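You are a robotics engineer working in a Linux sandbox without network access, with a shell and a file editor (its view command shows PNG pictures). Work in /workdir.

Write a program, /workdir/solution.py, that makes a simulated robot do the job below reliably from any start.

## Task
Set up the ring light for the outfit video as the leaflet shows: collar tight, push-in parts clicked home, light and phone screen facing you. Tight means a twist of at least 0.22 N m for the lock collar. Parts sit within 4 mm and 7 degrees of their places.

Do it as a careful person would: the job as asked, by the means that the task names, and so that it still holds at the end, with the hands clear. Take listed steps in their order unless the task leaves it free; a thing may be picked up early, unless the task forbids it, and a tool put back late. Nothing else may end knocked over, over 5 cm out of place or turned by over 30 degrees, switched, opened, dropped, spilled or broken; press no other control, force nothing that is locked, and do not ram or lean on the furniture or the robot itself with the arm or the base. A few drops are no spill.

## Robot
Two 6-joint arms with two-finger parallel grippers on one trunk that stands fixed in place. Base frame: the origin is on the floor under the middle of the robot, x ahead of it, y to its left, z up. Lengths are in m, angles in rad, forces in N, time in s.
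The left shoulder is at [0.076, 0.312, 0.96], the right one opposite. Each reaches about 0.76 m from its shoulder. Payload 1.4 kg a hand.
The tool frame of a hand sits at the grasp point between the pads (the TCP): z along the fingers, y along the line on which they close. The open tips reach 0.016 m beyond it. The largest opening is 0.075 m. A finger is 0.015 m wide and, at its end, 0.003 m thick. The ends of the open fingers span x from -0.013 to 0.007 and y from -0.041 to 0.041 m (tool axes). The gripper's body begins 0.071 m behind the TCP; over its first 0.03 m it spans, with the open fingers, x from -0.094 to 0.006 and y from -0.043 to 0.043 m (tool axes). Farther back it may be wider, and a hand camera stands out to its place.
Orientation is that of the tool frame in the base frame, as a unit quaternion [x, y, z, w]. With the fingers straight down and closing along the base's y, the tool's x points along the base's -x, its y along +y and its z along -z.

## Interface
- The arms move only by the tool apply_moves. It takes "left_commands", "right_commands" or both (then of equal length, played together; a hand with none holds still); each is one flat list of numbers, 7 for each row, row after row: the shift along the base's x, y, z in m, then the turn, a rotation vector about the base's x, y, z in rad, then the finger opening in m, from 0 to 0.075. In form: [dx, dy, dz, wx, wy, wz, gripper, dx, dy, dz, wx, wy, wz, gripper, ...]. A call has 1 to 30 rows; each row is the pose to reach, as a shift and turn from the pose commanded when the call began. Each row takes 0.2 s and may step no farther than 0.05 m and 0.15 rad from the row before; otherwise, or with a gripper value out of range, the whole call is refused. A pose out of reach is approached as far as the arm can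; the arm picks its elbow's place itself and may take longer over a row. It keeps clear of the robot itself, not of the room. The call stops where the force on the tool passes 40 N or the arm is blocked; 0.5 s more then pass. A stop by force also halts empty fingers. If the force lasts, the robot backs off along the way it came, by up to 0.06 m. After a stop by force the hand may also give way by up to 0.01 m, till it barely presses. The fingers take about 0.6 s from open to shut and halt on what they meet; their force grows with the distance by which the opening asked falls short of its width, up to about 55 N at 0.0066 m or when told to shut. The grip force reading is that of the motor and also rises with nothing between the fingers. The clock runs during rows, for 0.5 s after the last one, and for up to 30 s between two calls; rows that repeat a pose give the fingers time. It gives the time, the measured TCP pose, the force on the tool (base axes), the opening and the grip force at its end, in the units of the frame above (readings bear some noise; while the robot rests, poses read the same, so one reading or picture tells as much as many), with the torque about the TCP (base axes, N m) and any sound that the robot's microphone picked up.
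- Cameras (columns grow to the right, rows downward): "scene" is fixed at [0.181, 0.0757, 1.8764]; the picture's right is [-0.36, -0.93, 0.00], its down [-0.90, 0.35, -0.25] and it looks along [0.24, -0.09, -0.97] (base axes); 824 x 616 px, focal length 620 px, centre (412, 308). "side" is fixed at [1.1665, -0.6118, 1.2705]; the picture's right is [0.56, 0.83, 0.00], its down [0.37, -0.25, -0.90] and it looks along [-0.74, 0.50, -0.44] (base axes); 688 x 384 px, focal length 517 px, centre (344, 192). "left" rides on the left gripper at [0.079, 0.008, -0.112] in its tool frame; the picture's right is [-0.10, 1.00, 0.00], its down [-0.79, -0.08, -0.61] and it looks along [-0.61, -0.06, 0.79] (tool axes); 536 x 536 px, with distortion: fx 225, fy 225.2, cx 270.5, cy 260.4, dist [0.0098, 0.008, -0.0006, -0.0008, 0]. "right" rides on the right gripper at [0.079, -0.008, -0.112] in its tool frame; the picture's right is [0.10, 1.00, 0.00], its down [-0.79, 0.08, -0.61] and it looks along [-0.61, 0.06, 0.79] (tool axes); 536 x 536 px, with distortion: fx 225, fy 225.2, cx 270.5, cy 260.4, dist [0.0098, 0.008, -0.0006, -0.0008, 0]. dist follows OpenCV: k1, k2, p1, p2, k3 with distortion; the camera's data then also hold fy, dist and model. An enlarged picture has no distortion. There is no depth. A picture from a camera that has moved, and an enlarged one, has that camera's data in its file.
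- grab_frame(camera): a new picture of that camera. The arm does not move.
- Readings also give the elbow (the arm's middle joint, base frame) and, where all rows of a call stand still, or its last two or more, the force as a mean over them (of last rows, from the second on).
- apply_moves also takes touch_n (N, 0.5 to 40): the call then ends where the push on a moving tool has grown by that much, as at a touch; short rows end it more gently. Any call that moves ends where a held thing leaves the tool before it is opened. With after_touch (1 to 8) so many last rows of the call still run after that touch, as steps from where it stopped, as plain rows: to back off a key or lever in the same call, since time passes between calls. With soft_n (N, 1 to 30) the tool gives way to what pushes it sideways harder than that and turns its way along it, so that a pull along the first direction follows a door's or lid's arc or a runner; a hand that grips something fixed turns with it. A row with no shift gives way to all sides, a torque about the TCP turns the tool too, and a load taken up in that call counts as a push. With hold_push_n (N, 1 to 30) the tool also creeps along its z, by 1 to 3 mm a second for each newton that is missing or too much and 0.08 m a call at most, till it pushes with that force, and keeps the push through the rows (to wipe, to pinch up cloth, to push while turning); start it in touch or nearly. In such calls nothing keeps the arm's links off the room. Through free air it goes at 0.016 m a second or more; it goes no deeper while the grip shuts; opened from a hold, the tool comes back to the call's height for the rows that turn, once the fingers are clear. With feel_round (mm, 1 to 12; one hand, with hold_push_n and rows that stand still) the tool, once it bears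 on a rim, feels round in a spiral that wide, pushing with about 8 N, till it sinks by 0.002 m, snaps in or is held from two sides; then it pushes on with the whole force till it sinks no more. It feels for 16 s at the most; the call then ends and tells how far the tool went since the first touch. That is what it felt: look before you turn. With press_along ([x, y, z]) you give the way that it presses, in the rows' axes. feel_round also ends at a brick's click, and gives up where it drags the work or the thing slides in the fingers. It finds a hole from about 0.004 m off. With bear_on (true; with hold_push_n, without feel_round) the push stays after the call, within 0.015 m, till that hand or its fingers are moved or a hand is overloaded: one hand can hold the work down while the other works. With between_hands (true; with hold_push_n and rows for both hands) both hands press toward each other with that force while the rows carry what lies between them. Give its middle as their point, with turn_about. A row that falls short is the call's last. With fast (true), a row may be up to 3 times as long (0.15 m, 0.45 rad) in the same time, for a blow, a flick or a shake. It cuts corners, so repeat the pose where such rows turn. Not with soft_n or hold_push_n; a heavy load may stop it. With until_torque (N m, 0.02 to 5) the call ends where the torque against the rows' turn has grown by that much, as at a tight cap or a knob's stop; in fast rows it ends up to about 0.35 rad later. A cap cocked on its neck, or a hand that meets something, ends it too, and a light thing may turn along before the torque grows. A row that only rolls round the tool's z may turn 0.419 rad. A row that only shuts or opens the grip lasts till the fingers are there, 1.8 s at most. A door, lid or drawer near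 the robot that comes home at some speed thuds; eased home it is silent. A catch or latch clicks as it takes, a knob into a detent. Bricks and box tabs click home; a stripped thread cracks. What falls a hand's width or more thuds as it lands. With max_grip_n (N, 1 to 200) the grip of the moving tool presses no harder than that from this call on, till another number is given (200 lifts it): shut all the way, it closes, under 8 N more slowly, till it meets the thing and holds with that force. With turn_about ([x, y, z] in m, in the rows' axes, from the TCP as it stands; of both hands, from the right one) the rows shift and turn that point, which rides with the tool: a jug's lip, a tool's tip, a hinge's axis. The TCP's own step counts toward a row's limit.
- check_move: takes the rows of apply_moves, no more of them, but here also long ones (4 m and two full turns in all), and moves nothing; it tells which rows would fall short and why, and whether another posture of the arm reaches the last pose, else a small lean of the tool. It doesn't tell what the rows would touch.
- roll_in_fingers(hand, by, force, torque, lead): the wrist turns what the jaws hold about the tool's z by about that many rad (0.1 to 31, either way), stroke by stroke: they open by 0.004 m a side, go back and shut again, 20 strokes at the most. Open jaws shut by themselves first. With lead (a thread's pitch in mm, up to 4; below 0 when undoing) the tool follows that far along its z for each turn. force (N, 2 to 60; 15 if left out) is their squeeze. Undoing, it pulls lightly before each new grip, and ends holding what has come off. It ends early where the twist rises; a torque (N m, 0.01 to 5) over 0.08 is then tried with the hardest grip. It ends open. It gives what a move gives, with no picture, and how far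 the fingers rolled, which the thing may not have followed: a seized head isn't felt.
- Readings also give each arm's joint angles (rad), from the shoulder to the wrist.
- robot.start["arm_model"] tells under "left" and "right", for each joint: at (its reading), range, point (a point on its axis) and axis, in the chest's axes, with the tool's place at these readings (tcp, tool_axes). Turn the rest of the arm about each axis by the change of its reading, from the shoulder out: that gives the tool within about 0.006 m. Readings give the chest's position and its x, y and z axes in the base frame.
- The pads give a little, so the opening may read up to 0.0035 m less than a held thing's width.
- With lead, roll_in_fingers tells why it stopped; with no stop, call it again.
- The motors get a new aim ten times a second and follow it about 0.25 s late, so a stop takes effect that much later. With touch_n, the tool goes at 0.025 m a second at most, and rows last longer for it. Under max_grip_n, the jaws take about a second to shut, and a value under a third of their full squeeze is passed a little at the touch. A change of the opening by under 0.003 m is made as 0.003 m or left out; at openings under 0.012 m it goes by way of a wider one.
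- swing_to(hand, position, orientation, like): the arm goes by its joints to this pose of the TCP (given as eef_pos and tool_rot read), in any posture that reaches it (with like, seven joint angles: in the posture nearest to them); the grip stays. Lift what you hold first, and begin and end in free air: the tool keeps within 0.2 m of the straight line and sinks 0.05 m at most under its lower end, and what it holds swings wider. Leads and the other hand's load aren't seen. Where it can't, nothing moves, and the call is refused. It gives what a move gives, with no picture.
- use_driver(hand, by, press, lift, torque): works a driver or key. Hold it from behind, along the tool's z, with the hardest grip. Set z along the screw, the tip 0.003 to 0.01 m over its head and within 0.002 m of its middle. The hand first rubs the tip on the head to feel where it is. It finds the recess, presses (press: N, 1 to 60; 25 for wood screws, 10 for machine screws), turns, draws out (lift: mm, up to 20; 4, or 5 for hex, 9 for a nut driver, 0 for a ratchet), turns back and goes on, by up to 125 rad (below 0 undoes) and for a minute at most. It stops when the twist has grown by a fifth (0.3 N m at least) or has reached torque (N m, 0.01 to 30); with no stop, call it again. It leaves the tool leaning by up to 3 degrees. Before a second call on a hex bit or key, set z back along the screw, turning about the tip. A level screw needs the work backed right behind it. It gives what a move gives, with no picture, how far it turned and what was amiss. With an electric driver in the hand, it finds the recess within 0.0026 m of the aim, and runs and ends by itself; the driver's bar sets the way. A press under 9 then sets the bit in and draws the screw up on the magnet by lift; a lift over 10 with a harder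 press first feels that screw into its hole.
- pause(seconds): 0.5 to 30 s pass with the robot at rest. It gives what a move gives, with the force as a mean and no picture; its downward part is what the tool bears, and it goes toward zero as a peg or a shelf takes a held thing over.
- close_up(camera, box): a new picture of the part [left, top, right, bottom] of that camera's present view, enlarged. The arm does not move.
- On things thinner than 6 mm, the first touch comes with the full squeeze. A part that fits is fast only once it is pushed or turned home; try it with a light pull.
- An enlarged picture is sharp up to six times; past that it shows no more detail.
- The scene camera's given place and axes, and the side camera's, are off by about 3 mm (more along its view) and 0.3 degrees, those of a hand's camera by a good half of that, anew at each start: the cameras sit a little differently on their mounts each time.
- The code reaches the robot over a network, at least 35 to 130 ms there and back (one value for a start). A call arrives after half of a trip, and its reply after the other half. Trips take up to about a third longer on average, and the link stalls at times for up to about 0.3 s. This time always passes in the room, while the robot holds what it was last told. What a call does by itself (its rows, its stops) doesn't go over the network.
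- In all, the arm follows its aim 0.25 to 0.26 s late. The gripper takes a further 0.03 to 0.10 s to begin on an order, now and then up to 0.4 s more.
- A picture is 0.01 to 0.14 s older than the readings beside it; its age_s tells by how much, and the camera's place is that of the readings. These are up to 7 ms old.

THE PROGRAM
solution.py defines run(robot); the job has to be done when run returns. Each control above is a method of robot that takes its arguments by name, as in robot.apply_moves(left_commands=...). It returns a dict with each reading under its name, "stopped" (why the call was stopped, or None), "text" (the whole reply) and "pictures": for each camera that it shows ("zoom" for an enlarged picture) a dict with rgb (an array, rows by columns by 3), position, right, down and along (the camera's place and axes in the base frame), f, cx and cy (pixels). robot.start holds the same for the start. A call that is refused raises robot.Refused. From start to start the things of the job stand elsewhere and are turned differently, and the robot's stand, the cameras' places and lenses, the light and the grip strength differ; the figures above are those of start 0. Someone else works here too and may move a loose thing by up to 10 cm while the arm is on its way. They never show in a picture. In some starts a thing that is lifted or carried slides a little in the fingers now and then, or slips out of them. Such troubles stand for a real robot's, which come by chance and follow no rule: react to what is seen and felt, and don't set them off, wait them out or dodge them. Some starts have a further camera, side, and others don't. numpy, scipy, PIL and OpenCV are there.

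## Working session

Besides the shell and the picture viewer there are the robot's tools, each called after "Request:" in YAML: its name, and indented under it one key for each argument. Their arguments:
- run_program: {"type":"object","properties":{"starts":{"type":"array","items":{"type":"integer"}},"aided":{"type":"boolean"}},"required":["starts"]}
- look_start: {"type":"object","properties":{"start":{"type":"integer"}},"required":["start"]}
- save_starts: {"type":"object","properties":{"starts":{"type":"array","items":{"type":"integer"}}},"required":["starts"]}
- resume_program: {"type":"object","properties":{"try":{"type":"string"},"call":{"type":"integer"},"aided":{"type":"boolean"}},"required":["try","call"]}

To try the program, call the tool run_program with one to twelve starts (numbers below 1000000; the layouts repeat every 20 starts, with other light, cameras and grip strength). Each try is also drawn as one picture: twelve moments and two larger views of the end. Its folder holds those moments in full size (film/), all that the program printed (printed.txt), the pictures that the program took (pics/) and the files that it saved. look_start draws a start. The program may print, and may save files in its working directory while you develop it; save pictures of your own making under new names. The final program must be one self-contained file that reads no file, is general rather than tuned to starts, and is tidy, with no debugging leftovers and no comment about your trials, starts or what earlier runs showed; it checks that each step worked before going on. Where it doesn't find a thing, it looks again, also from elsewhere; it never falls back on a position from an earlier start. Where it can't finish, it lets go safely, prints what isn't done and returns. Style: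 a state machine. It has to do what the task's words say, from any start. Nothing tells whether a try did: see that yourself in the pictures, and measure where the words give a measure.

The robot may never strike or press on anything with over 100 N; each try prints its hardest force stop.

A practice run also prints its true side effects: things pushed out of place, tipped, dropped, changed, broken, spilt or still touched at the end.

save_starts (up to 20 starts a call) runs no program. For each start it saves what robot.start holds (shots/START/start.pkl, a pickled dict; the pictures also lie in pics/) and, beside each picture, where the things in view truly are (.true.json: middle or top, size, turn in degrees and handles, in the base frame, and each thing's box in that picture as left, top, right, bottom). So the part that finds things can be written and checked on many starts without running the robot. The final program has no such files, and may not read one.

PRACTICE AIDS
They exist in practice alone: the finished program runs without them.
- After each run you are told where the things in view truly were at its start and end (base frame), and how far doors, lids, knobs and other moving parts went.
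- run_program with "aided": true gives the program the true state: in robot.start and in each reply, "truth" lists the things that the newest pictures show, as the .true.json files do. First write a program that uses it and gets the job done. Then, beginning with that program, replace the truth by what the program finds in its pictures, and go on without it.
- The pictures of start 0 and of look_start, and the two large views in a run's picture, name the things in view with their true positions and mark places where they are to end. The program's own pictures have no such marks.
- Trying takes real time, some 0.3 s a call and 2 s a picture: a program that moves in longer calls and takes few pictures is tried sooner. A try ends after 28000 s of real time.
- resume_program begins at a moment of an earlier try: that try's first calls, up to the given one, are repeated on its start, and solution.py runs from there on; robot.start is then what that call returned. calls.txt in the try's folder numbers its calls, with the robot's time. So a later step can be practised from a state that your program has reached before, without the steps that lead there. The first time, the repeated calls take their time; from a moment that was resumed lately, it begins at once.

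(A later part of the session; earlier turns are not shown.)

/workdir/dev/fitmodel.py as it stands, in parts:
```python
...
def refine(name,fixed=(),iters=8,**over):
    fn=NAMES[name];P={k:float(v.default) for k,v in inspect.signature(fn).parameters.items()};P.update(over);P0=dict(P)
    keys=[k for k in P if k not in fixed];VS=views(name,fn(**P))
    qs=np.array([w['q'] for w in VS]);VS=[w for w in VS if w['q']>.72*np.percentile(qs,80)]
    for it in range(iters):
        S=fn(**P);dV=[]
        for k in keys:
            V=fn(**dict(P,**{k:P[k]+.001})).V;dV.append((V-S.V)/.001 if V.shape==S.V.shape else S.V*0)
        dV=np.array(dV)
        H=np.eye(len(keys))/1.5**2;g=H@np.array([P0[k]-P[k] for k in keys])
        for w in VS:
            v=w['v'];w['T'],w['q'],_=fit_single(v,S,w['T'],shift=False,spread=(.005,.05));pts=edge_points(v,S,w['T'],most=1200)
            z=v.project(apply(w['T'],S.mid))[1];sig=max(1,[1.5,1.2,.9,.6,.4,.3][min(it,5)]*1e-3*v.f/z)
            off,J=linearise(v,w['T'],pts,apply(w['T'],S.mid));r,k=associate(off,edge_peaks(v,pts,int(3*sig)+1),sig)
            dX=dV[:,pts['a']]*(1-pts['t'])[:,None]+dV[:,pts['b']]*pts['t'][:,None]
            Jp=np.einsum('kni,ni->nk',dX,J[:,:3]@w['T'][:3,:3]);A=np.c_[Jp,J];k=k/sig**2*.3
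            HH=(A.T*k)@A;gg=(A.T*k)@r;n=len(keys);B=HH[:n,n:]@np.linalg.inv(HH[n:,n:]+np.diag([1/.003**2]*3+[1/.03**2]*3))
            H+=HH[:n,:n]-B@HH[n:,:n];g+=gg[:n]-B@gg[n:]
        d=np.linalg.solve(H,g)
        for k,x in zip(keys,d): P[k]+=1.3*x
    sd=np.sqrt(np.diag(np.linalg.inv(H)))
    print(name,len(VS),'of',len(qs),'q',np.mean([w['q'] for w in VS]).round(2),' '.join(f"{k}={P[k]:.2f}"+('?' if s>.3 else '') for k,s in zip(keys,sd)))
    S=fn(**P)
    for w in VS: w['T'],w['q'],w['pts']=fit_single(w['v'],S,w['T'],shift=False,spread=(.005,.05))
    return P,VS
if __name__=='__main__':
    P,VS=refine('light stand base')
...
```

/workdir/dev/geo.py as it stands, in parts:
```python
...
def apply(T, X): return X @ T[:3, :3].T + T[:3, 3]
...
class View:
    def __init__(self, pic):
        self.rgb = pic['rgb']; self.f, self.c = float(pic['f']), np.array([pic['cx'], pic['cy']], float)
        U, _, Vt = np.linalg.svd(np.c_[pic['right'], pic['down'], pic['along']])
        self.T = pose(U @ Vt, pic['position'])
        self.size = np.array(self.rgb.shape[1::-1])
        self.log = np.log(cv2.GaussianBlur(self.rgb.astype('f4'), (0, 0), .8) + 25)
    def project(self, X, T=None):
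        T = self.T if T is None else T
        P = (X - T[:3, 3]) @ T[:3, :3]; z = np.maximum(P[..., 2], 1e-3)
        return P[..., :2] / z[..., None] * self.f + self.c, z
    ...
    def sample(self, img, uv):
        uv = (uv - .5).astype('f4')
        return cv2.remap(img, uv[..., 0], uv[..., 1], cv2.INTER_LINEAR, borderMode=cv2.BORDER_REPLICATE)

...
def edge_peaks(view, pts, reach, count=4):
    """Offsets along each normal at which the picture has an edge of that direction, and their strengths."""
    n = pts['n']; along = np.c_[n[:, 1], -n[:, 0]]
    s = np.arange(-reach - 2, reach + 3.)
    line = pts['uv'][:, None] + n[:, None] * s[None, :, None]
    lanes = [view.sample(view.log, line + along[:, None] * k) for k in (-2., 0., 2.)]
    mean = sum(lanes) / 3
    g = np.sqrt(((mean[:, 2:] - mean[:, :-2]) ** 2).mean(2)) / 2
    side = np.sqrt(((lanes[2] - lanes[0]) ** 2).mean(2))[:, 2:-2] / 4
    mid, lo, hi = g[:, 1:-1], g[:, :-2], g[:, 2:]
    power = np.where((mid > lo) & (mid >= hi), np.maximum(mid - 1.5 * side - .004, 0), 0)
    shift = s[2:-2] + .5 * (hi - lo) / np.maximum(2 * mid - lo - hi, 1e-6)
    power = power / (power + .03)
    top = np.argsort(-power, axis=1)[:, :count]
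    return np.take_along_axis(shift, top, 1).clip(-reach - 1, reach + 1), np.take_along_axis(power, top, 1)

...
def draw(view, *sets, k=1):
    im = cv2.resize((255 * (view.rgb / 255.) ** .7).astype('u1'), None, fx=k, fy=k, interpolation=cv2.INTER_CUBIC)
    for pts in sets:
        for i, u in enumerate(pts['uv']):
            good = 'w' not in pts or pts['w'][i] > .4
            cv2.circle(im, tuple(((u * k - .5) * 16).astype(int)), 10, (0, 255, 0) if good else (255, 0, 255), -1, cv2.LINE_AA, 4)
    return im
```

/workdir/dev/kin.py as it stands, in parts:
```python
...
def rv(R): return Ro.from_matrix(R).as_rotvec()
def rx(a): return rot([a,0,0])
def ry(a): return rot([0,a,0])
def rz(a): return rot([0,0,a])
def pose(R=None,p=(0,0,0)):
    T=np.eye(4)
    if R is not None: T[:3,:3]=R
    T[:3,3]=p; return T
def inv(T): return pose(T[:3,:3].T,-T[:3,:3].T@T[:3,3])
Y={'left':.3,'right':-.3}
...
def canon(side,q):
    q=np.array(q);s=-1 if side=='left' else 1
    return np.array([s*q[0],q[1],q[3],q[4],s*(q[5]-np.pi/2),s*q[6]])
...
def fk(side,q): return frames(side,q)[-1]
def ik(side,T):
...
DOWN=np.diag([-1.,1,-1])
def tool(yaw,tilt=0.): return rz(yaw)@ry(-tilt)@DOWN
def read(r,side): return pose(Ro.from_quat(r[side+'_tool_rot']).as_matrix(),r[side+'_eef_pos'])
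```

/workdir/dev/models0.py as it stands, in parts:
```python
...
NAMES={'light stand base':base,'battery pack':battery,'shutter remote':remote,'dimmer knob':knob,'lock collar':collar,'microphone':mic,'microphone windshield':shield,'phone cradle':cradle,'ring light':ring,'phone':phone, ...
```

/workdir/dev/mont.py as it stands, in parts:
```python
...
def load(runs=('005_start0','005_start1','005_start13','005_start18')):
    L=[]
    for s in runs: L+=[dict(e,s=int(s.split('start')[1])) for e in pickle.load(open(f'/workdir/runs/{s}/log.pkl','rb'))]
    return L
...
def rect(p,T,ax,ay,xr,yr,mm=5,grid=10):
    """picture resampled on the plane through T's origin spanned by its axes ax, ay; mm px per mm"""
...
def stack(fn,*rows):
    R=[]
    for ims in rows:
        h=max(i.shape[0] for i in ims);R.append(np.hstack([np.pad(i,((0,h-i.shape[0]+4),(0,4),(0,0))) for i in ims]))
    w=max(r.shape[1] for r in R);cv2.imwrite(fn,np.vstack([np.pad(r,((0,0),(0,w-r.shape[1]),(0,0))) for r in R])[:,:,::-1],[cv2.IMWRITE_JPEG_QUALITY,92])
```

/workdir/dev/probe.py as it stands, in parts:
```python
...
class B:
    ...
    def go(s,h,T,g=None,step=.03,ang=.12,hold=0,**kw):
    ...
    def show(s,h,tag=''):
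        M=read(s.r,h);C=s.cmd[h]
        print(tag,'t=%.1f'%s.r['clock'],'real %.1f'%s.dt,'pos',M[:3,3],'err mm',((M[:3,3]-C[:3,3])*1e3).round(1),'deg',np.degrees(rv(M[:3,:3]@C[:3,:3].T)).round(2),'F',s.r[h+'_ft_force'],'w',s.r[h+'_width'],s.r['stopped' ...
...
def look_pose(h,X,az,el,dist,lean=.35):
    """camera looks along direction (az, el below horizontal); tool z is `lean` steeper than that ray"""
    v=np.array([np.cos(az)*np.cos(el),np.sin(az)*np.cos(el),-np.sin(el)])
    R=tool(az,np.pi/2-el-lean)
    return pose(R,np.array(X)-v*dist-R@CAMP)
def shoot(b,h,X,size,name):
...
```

View /workdir/v/a.jpg

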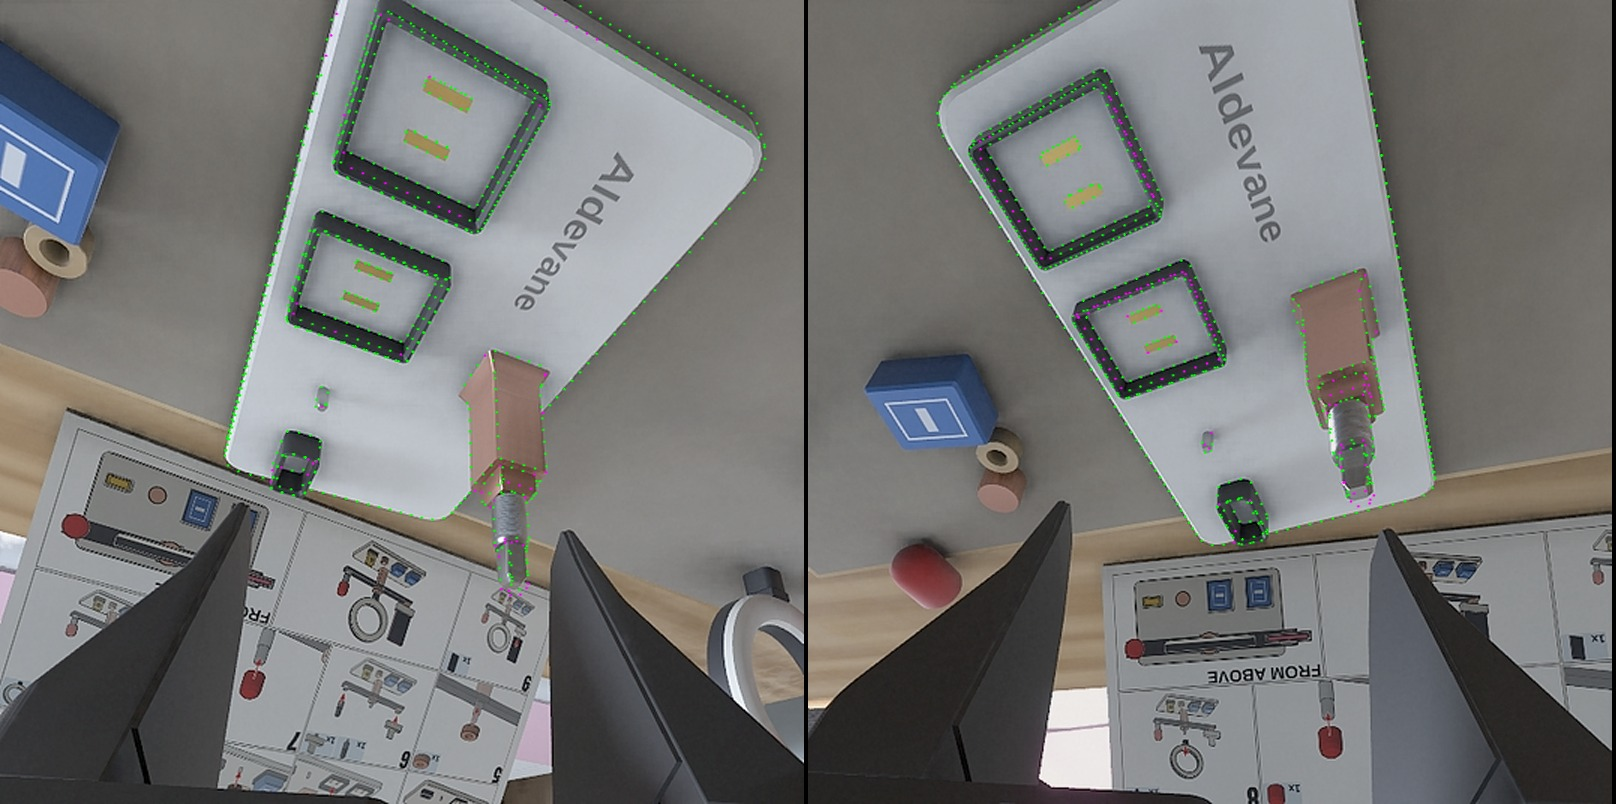

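```bash
cd /workdir/dev; python3 - <<'E'
import re
s=open('geo.py').read()
s=s.replace("""self.log = np.log(cv2.GaussianBlur(self.rgb.astype('f4'), (0, 0), .8) + 25)""","""self.soft = cv2.GaussianBlur(self.rgb.astype('f4'), (0, 0), .9) + 25
        self.log = np.log(self.soft)""")
s=s.replace("view.sample(view.log, line","view.sample(view.soft, line")
s=s.replace("""    power = np.where((mid > lo) & (mid >= hi), np.maximum(mid - 1.5 * side - .004, 0), 0)
""","""    halo = cv2.dilate(g, np.ones((1, 9), 'u1'))[:, 1:-1]
    power = np.where((mid > lo) & (mid >= hi), np.maximum(mid - 1.5 * side - .15 * halo - .3, 0), 0) / mean[:, 2:-2].mean(2)
""")
s=s.replace("power / (power + .03)","power / (power + .02)")
open('geo.py','w').write(s)
s=open('fitmodel.py').read()
s=s.replace("[1.5,1.2,.9,.6,.4,.3]","[.8,.6,.5,.4,.3,.2]")
s=s[:s.index("if __name__")]
open('fitmodel.py','w').write(s)
E
cat > t1.py <<'E'
from fitmodel import *
P,VS=refine('light stand base',th=14,b1=-92,b2=-24,by=-36,px=42,dx=98,p1=74,p2=86,tw=9,sw=4.5,bx=23.5,bh=28.5,bw=3,bl=1.2,fz=10,dz=16,dr=5,dhx=19.5,dhy=10.5,dw=3,iters=12)
for w in VS:
    D=w['T0']@inv(w['T']);print(w['e']['s'],w['e']['cam'],round(w['q'],2),'deg',np.degrees(rv(D[:3,:3])),end='; ')
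R=[w for w in VS if w['e']['cam']=='right']
def crop(w,X,r):
    u,z=w['v'].project(apply(w['T'],np.array(X)/1e3));r=r/1e3*w['v'].f/z;k=200/r
    im=draw(w['v'],w['pts'],k=k);u=(u*k).astype(int);return np.pad(im,((200,200),(200,200),(0,0)))[u[1]:u[1]+400,u[0]:u[0]+400]
S=[w for w in VS if w['e']['cam']=='side']
stack('/workdir/v/a.jpg',[crop(R[3],(0,45,100),40),crop(S[1],(0,45,100),40),crop(S[3],(0,45,100),40),crop(S[2],(0,45,100),40)],[crop(R[4],(-92,-36,14),45),crop(VS[0],(-92,-36,14),45),crop(VS[0],(98,-36,14),40),crop(S[3],(98,-36,14),40)])
E
export OMP_NUM_THREADS=1 OPENBLAS_NUM_THREADS=1; time python3 t1.py
```

```text
light stand base 18 of 18 q 0.64 th=14.76 ch=1.09 cz=2.73 r=11.61 b1=-92.05 b2=-23.98 by=-36.19 bx=23.60 bh=28.66 bz=9.90 bw=2.80 bl=2.56 px=42.16 pz=11.61? pr=2.82 dx=98.17 dhx=19.55 dhy=10.62 dz=15.54 dw=2.89 dl=2.69 dr=5.07 py=45.03 fl=17.38 fz=10.11? pw=13.04 p1=73.42 tw=9.27 p2=84.95 tc=1.80 tr=7.49 p3=109.11 sw=4.57 sc=1.54 p4=126.89 cx=8.01 cy=7.97
0 scene 0.67 deg [-0.02  0.16 -0.18]; 0 side 0.6 deg [0.29 0.18 0.19]; 0 right 0.64 deg [-0.49 -1.76  0.71]; 1 scene 0.68 deg [-0.16  0.36  0.18]; 1 side 0.63 deg [ 0.31 -0.02  0.26]; 1 right 0.64 deg [0.64 1.45 0.53]; 1 right 0.64 deg [0.26 1.33 0.07]; 1 right 0.61 deg [1.18 1.15 0.21]; 13 scene 0.62 deg [0.21 0.15 0.29]; 13 side 0.66 deg [ 0.02 -0.02  0.62]; 13 right 0.68 deg [-0.75  2.63 -0.88]; 13 right 0.62 deg [-1.13  1.9  -1.02]; 13 right 0.69 deg [-0.35  2.77 -0.97]; 18 scene 0.66 deg [-0.04 -0.15  0.27]; 18 side 0.6 deg [ 0.11 -0.36  0.04]; 18 right 0.64 deg [-2.52 -1.27  2.94]; 18 right 0.62 deg [-2.4  -0.02  3.34]; 18 right 0.67 deg [-1.42 -1.16  3.59]; 
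real	0m7.922s
user	0m7.418s
sys	0m0.523s
```

View /workdir/v/a.jpg

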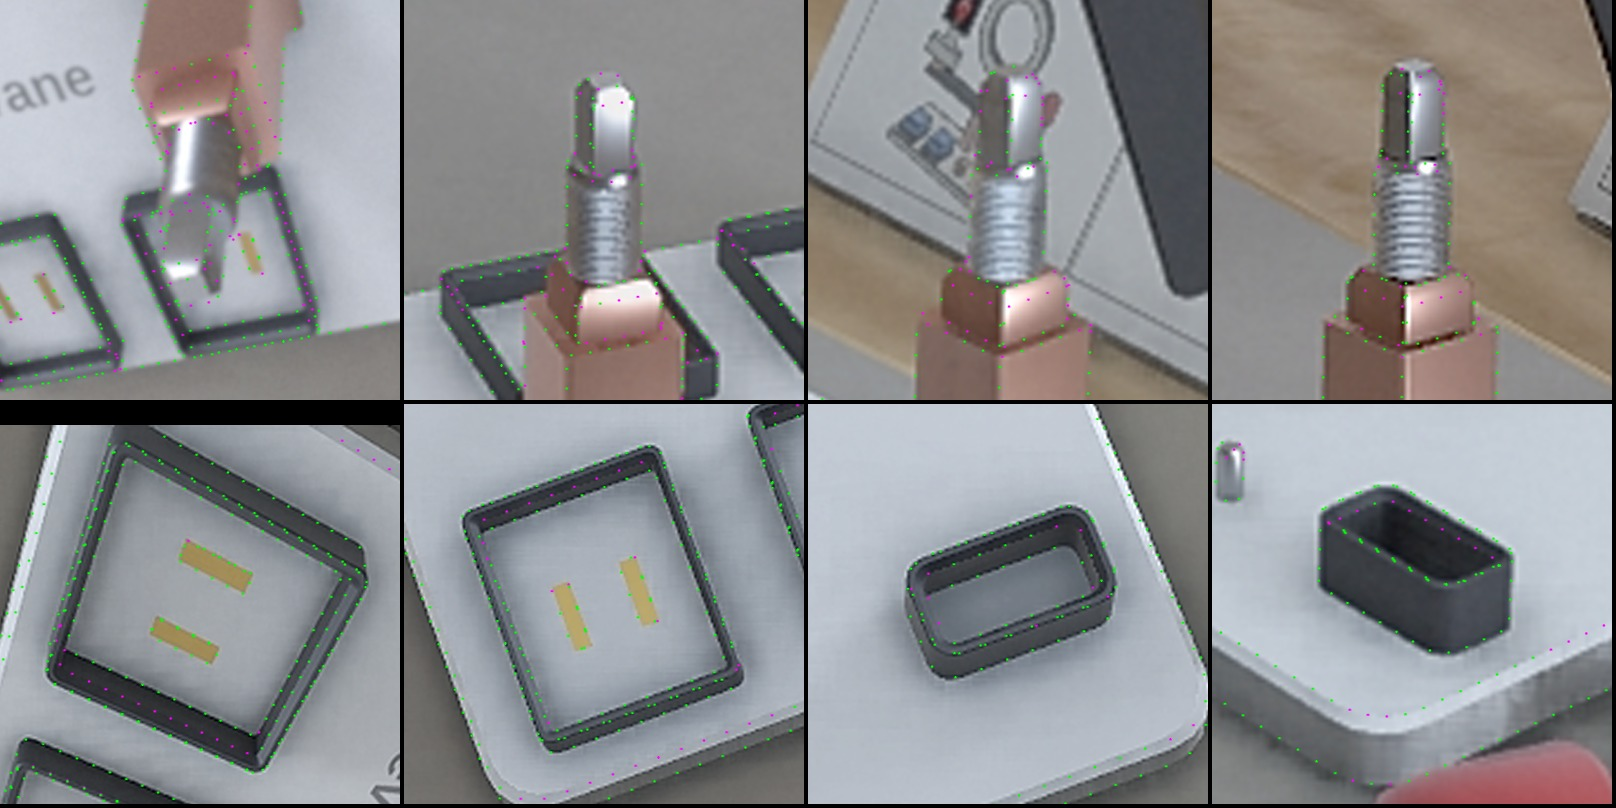

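```bash
cd /workdir/dev; cat > t1.py <<'E'
from fitmodel import *
def crop(w,S,n=200):
    u,z=w['v'].project(apply(w['T'],S.mid));r=S.radius*w['v'].f/z;k=n/r
    im=draw(w['v'],w['pts'],k=k);u=(u*k).astype(int);return np.pad(im,((n,n),(n,n),(0,0)))[u[1]:u[1]+2*n,u[0]:u[0]+2*n]
rows=[]
for name in list(NAMES)[1:]:
    P,VS=refine(name,iters=12);S=NAMES[name](**P)
    H=[w for w in VS if w['e']['cam'] in Y];O=[w for w in VS if w['e']['cam']=='side']
    rows.append([crop(w,S) for w in (H[0],H[len(H)//2],H[-1],O[-1])])
stack('/workdir/v/a.jpg',*rows[:3]);stack('/workdir/v/b.jpg',*rows[3:6]);stack('/workdir/v/c.jpg',*rows[6:])
E
export OMP_NUM_THREADS=1 OPENBLAS_NUM_THREADS=1; time python3 t1.py
```

```text
battery pack 20 of 20 q 0.74 h=25.32 r=2.03 c0=0.08 z0=0.31? c1=1.48 z1=2.26 lx=11.99 ly=17.00 lw=1.27 mx=7.32 my=2.85
shutter remote 13 of 16 q 0.62 hy=7.12 r=3.28 c0=1.68 z0=1.88 c1=2.12 z1=4.09 bz=34.09 br=7.93 bt=0.02
dimmer knob 16 of 20 q 0.66 h=18.98 c=0.94 cz=4.12
lock collar 20 of 20 q 0.72 c=1.01 w=10.68
microphone 18 of 18 q 0.56 pr=3.96 pc=1.44 pz=2.03 z1=14.20 bc=2.14 bz=2.00 z2=46.05 hr=9.96 hc=3.14 hz=4.89
microphone windshield 20 of 20 q 0.71 hole=5.07 c0=2.10 z0=3.02 z1=30.28 c2=2.01 z2=38.22 c3=9.38
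phone cradle 15 of 20 q 0.65 pw=6.22 pz=15.31 fx=39.78 fy=8.62 fz=17.56 wx=39.90 wy=8.68 wz=40.41 ww=3.62 wl=1.88 tx=13.84 ty=7.47 tt=1.67 r=3.96
ring light 14 of 16 q 0.67 cz=102.85? w=25.06 b=-8.15 m=5.23 f=10.44 fi=2.04 sw=8.00 sz=22.86? nw=11.68? ny=6.82? nz=26.38?
phone 19 of 20 q 0.66 r=0.98 c0=4.05? z0=3.76 c1=0.84 z1=3.89 sx=33.12 sz=67.12 sc=71.14
crossbar 17 of 20 q 0.63 hy=13.46 h=11.37 bw=15.93 br=5.45? hw=5.91 e=151.06 cx=-135.49 sw=11.27 sr=4.40? w=4.67 l=1.77 mx=135.73 mr=10.27 mw=4.69 ml=0.65
real	0m40.206s
user	0m39.631s
sys	0m0.604s
```

View /workdir/v/b.jpg

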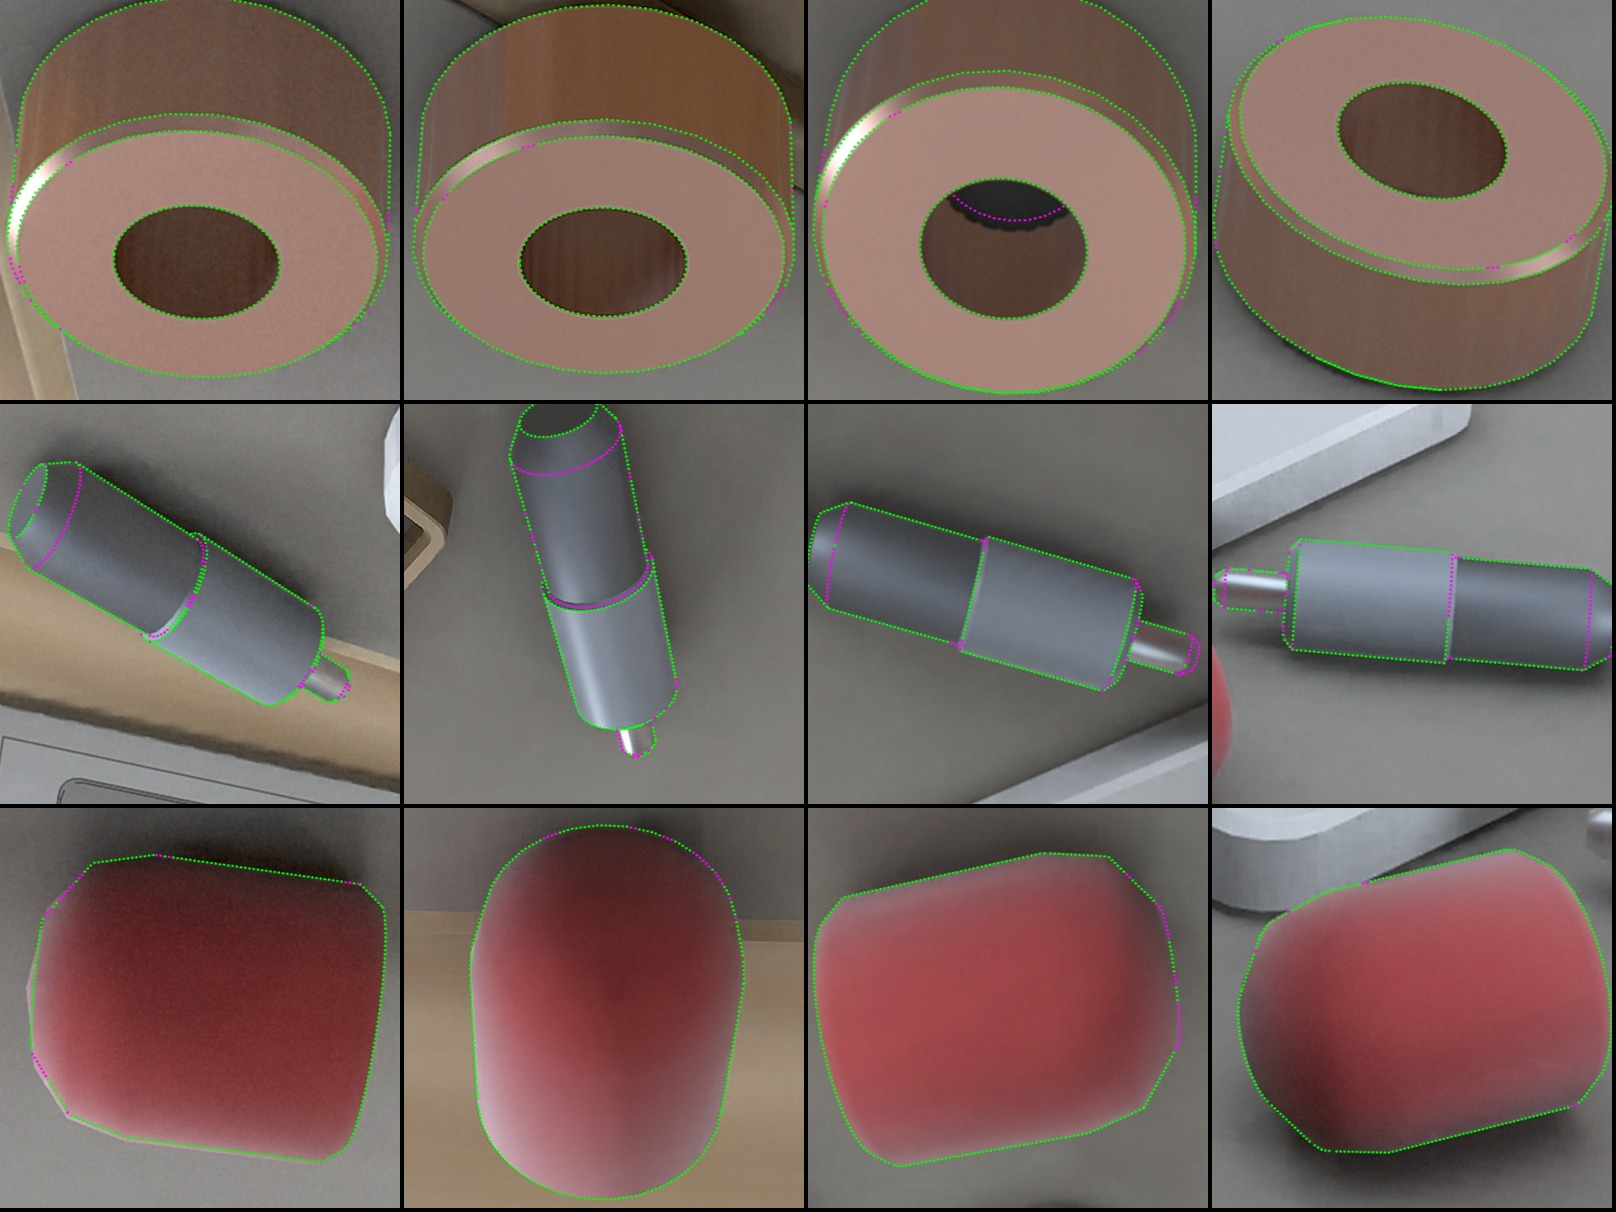

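View /workdir/v/c.jpg

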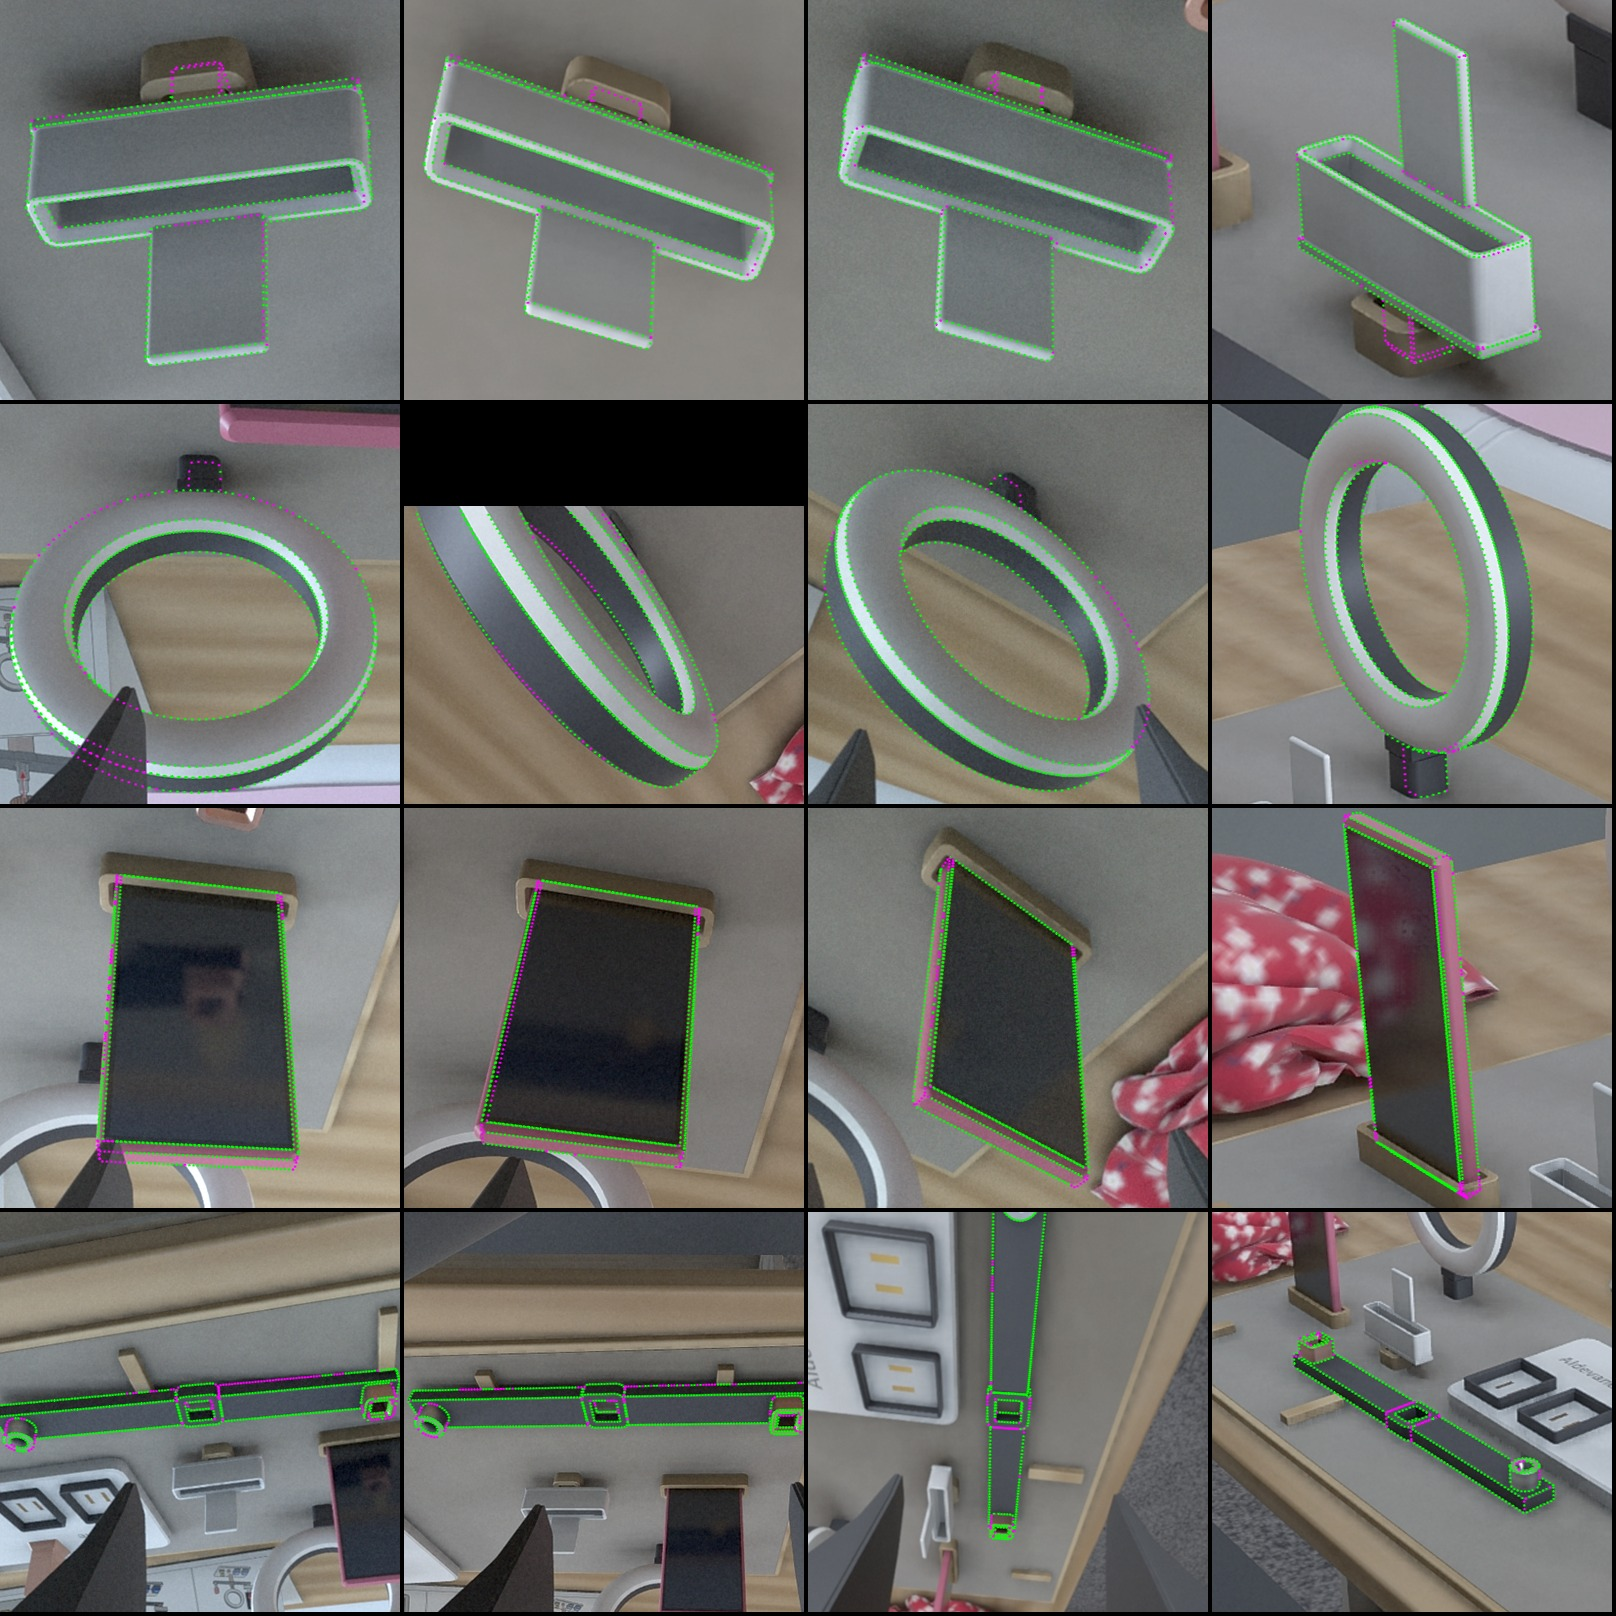

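```bash
cd /workdir
cat > solution.py <<'E'
import sys,time,os
sys.path.insert(0,'/workdir/dev')
from probe import *
def run(robot):
    b=B(robot);tr={o['name']:np.array(o['centre']) for o in robot.start['truth']};rng=np.random.default_rng(int(robot.start['pictures']['scene']['f']))
    park={'left':pose(tool(.6,.3),(.25,.5,1.05)),'right':pose(tool(-.6,.3),(.25,-.5,1.05))}
    for h in Y: b.go(h,park[h],step=.05)
    X=tr['light stand base']-[0,0,.03]
    sp=robot.start['pictures']['side'];h='right'
    if abs(sp['position'][0]-1.1665)<.01:
        P=np.array([.45,-.25,.93]);v=P-sp['position'];v/=np.linalg.norm(v);az=np.arctan2(v[1],v[0]);el=-np.arcsin(v[2])
        R0=rz(az)@ry(el)@DOWN
        for k,(R,g) in enumerate(((R0@rz(np.pi),.075),(R0@rz(np.pi),.02),(R0@rz(np.pi/2),.075),(R0@rz(np.pi/2),.0),(R0@rz(-np.pi/2),.075))):
            T=pose(R,P)
            if ik(h,T) is None: print('no',k);continue
            b.go(h,T,g,hold=4);b.show(h);shoot(b,'side',P-R[:,2]*.04,.16,'grip');shoot(b,'side',P-R[:,2]*.14,.38,'arm')
        for h in Y:
            b.go(h,pose(tool(0,.5),(.42,Y[h]*.3,.9)) if h=='right' else pose(tool(-.5,.5),(.42,.05,.92)))
            for g in (.075,.05,.03,.015,0):
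                b.go(h,b.cmd[h],g,hold=5)
                for box in ([0,0,536,536],[170,150,370,350]):
                    b.log.append(dict(name='own',cam=h,pic=robot.close_up(camera=h,box=box)['pictures']['zoom'],r={k:v for k,v in b.r.items() if k!='pictures'}))
            b.go(h,park[h],.075,step=.05)
    steps=[]
    for h in Y:
        az0=np.arctan2(X[1]-Y[h],X[0]-.06);n=0
        while n<22:
            T=look_pose(h,X,az0+rng.uniform(-1.4,1.4),rng.uniform(.4,1.4),rng.uniform(.22,.36),rng.uniform(0,.5))
            if ik(h,T) is None or T[2,3]<.935: continue
            q=ik(h,T)
            if q[2]<.55 or abs(q[5])>1.9: continue
            n+=1;q0=ik(h,b.cmd[h]);b.go(h,T,step=.05,ang=.149)
            if np.linalg.norm(read(b.r,h)[:3,3]-T[:3,3])>.03: print('off');b.cmd[h]=read(b.r,h);continue
            shoot(b,h,X,.33,'base');b.log[-1].update(q0=q0,qc=q)
            if n%7==0:
                for k in range(16):
                    q2=q+rng.normal(size=6)*[.012,.012,.015,.025,.025,.025]*(1 if k%2 else .5)
                    if ik(h,fk(h,q2)) is None: continue
                    b.go(h,fk(h,q2));steps.append((h,n,q2,canon(h,b.r[h+'_joint angles']),read(b.r,h)))
                    if k%2: shoot(b,h,X,.33,'wiggle')
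        b.go(h,park[h],step=.05)
    shoot(b,'scene',X,.3,'basescene')
    pickle.dump(b.log,open('log.pkl','wb'));pickle.dump(steps,open('steps.pkl','wb'))
E
```

```text
(no output)
```

Request:
run_program:
  starts: [0,6,15]
  aided: true

```text
start 0: the program ran to its end; ended at 219 s after 283 calls; force stops 0; side effects: none; picture: runs/006_start0/film.png
truly, at the start (base frame, m): light stand base middle [0.545, 0.0, 0.793], turned -90.0 degrees; shutter remote middle [0.517, -0.205, 0.755], turned 151.0 degrees; crossbar middle [0.411, 0.218, 0.749], turned -97.0 degrees; phone middle [0.485, 0.345, 0.8], turned -90.0 degrees; battery pack middle [0.351, -0.205, 0.742], turned -176.0 degrees; battery pack middle [0.424, -0.313, 0.742], turned 6.0 degrees; dimmer knob middle [0.473, -0.453, 0.729], turned 111.0 degrees; lock collar middle [0.576, -0.414, 0.737], turned 168.0 degrees; ring light middle [0.605, 0.3, 0.82], turned -90.0 degrees; phone cradle middle [0.486, 0.215, 0.768], turned -90.0 degrees; microphone middle [0.654, -0.147, 0.74], turned -107.0 degrees; microphone windshield middle [0.587, -0.35, 0.747], turned -20.0 degrees; floral shorts middle [0.459, 0.569, 0.754], its own corners (two of the hem, then the upper outer ends) [[0.449, 0.523, 0.721], [0.578, 0.532, 0.721], [0.578, 0.636, 0.725], [0.429, 0.662, 0.722]], the middle of its top edge [0.535, 0.589, 0.721], 18% lying open
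truly, at the end (base frame, m): light stand base middle [0.545, 0.0, 0.793], turned -90.0 degrees; shutter remote middle [0.517, -0.205, 0.755], turned 151.0 degrees; crossbar middle [0.411, 0.218, 0.749], turned -97.0 degrees; phone middle [0.485, 0.345, 0.8], turned -90.0 degrees; battery pack middle [0.351, -0.205, 0.742], turned -176.0 degrees; battery pack middle [0.424, -0.313, 0.742], turned 6.0 degrees; dimmer knob middle [0.473, -0.453, 0.729], turned 111.0 degrees; lock collar middle [0.576, -0.414, 0.737], turned 168.0 degrees; ring light middle [0.605, 0.3, 0.82], turned -90.0 degrees; phone cradle middle [0.486, 0.215, 0.768], turned -90.0 degrees; microphone middle [0.654, -0.147, 0.74], turned -107.0 degrees; microphone windshield middle [0.587, -0.35, 0.747], turned -20.0 degrees; floral shorts middle [0.459, 0.569, 0.754], its own corners (two of the hem, then the upper outer ends) [[0.449, 0.523, 0.721], [0.578, 0.532, 0.721], [0.578, 0.636, 0.725], [0.429, 0.662, 0.722]], the middle of its top edge [0.535, 0.589, 0.721], 18% lying open
 t=7.4 real 2.6 pos [ 0.4447 -0.2514  0.9309] err mm [-5.3 -1.4  0.9] deg [0.2  0.69 0.51] F [-2.1, -1.4, 0.5] w 0.0749 None []
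 t=9.6 real 1.3 pos [ 0.446  -0.2511  0.9316] err mm [-4.  -1.1  1.6] deg [0.19 0.44 0.27] F [-2.6, -0.2, -0.4] w 0.0201 None []
 t=13.9 real 2.7 pos [ 0.4497 -0.2501  0.9246] err mm [-0.3 -0.1 -5.4] deg [ 0.19  1.06 -0.42] F [2.4, 1.1, 0.1] w 0.0749 None []
 t=16.1 real 1.3 pos [ 0.4497 -0.2502  0.9247] err mm [-0.3 -0.2 -5.3] deg [ 0.16  1.06 -0.27] F [3.0, 1.1, -0.2] w 0.0 None []
no 4

start 6: the program ran to its end; ended at 171 s after 237 calls; force stops 0; side effects: none; picture: runs/006_start6/film.png
truly, at the start (base frame, m): light stand base middle [0.545, -0.15, 0.793], turned -90.0 degrees; shutter remote middle [0.494, -0.429, 0.755], turned -27.0 degrees; crossbar middle [0.396, 0.147, 0.75], turned 98.0 degrees; phone middle [0.485, 0.195, 0.8], turned -90.0 degrees; battery pack middle [0.426, -0.543, 0.742], turned -65.0 degrees; battery pack middle [0.569, -0.336, 0.742], turned -51.0 degrees; dimmer knob middle [0.373, -0.29, 0.738], turned -55.0 degrees; lock collar middle [0.441, -0.372, 0.737], turned -115.0 degrees; ring light middle [0.605, 0.15, 0.82], turned -90.0 degrees; phone cradle middle [0.486, 0.065, 0.768], turned -90.0 degrees; microphone middle [0.654, -0.502, 0.74], turned -95.0 degrees; microphone windshield middle [0.569, -0.426, 0.747], turned -3.0 degrees; beige felt board middle [0.505, -0.15, 0.731], turned -90.0 degrees
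truly, at the end (base frame, m): light stand base middle [0.545, -0.15, 0.793], turned -90.0 degrees; shutter remote middle [0.494, -0.429, 0.755], turned -27.0 degrees; crossbar middle [0.396, 0.147, 0.75], turned 98.0 degrees; phone middle [0.485, 0.195, 0.8], turned -90.0 degrees; battery pack middle [0.426, -0.543, 0.742], turned -65.0 degrees; battery pack middle [0.569, -0.336, 0.742], turned -51.0 degrees; dimmer knob middle [0.373, -0.29, 0.738], turned -55.0 degrees; lock collar middle [0.441, -0.372, 0.737], turned -115.0 degrees; ring light middle [0.605, 0.15, 0.82], turned -90.0 degrees; phone cradle middle [0.486, 0.065, 0.768], turned -90.0 degrees; microphone middle [0.654, -0.502, 0.74], turned -95.0 degrees; microphone windshield middle [0.569, -0.426, 0.747], turned -3.0 degrees; floral shorts middle [0.459, 0.419, 0.754], its own corners (two of the hem, then the upper outer ends) [[0.449, 0.373, 0.721], [0.578, 0.382, 0.721], [0.578, 0.486, 0.725], [0.429, 0.512, 0.722]], the middle of its top edge [0.535, 0.439, 0.721], 18% lying open

start 15: the program ran to its end; ended at 170 s after 237 calls; force stops 0; side effects: none; picture: runs/006_start15/film.png
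truly, at the start (base frame, m): light stand base middle [0.496, -0.064, 0.793], turned -89.0 degrees; shutter remote middle [0.606, -0.432, 0.755], turned 43.0 degrees; crossbar middle [0.337, 0.028, 0.747], turned 82.0 degrees; phone middle [0.428, 0.28, 0.8], turned -89.0 degrees; battery pack middle [0.612, -0.272, 0.742], turned 149.0 degrees; battery pack middle [0.427, -0.492, 0.742], turned -91.0 degrees; dimmer knob middle [0.448, -0.319, 0.738], turned 74.0 degrees; lock collar middle [0.277, -0.252, 0.732], turned 154.0 degrees; ring light middle [0.549, 0.237, 0.82], turned -89.0 degrees; phone cradle middle [0.431, 0.15, 0.768], turned -89.0 degrees; microphone middle [0.34, -0.363, 0.74], turned -2.0 degrees; microphone windshield middle [0.404, -0.382, 0.747], turned 68.0 degrees; beige felt board middle [0.456, -0.065, 0.731], turned -89.0 degrees
truly, at the end (base frame, m): light stand base middle [0.496, -0.064, 0.793], turned -89.0 degrees; shutter remote middle [0.606, -0.432, 0.755], turned 43.0 degrees; crossbar middle [0.337, 0.028, 0.747], turned 82.0 degrees; phone middle [0.428, 0.28, 0.8], turned -89.0 degrees; battery pack middle [0.612, -0.272, 0.742], turned 149.0 degrees; battery pack middle [0.427, -0.492, 0.742], turned -91.0 degrees; dimmer knob middle [0.448, -0.319, 0.738], turned 74.0 degrees; lock collar middle [0.277, -0.252, 0.732], turned 154.0 degrees; ring light middle [0.549, 0.237, 0.82], turned -89.0 degrees; phone cradle middle [0.431, 0.15, 0.768], turned -89.0 degrees; microphone middle [0.34, -0.363, 0.74], turned -2.0 degrees; microphone windshield middle [0.404, -0.382, 0.747], turned 68.0 degrees; floral shorts middle [0.409, 0.519, 0.754], its own corners (two of the hem, then the upper outer ends) [[0.399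, 0.473, 0.721], [0.528, 0.482, 0.721], [0.528, 0.586, 0.725], [0.379, 0.612, 0.722]], the middle of its top edge [0.485, 0.539, 0.721], 18% lying open
```

```bash
cd /workdir/dev; cat > t1.py <<'E'
from mont import *
L=load(['006_start0']);G=[e for e in L if e['name']=='grip'];A=[e for e in L if e['name']=='arm']
def T(e): return read(e['r'],'right')@pose(rx(np.pi))
stack('/workdir/v/a.jpg',[rect(G[0]['pic'],T(G[0]),1,2,(-75,75),(-25,100),4),rect(G[2]['pic'],T(G[2]),0,2,(-110,30),(-25,100),4),rect(G[1]['pic'],T(G[1]),1,2,(-55,55),(-25,100),4)],
[rect(A[0]['pic'],T(A[0]),1,2,(-120,120),(-25,320),2,20),rect(A[2]['pic'],T(A[2]),0,2,(-160,130),(-25,320),2,20),[e for e in L if e['name']=='own'][4]['pic']['rgb']])
E
python3 t1.py
```

```text
(no output)
```

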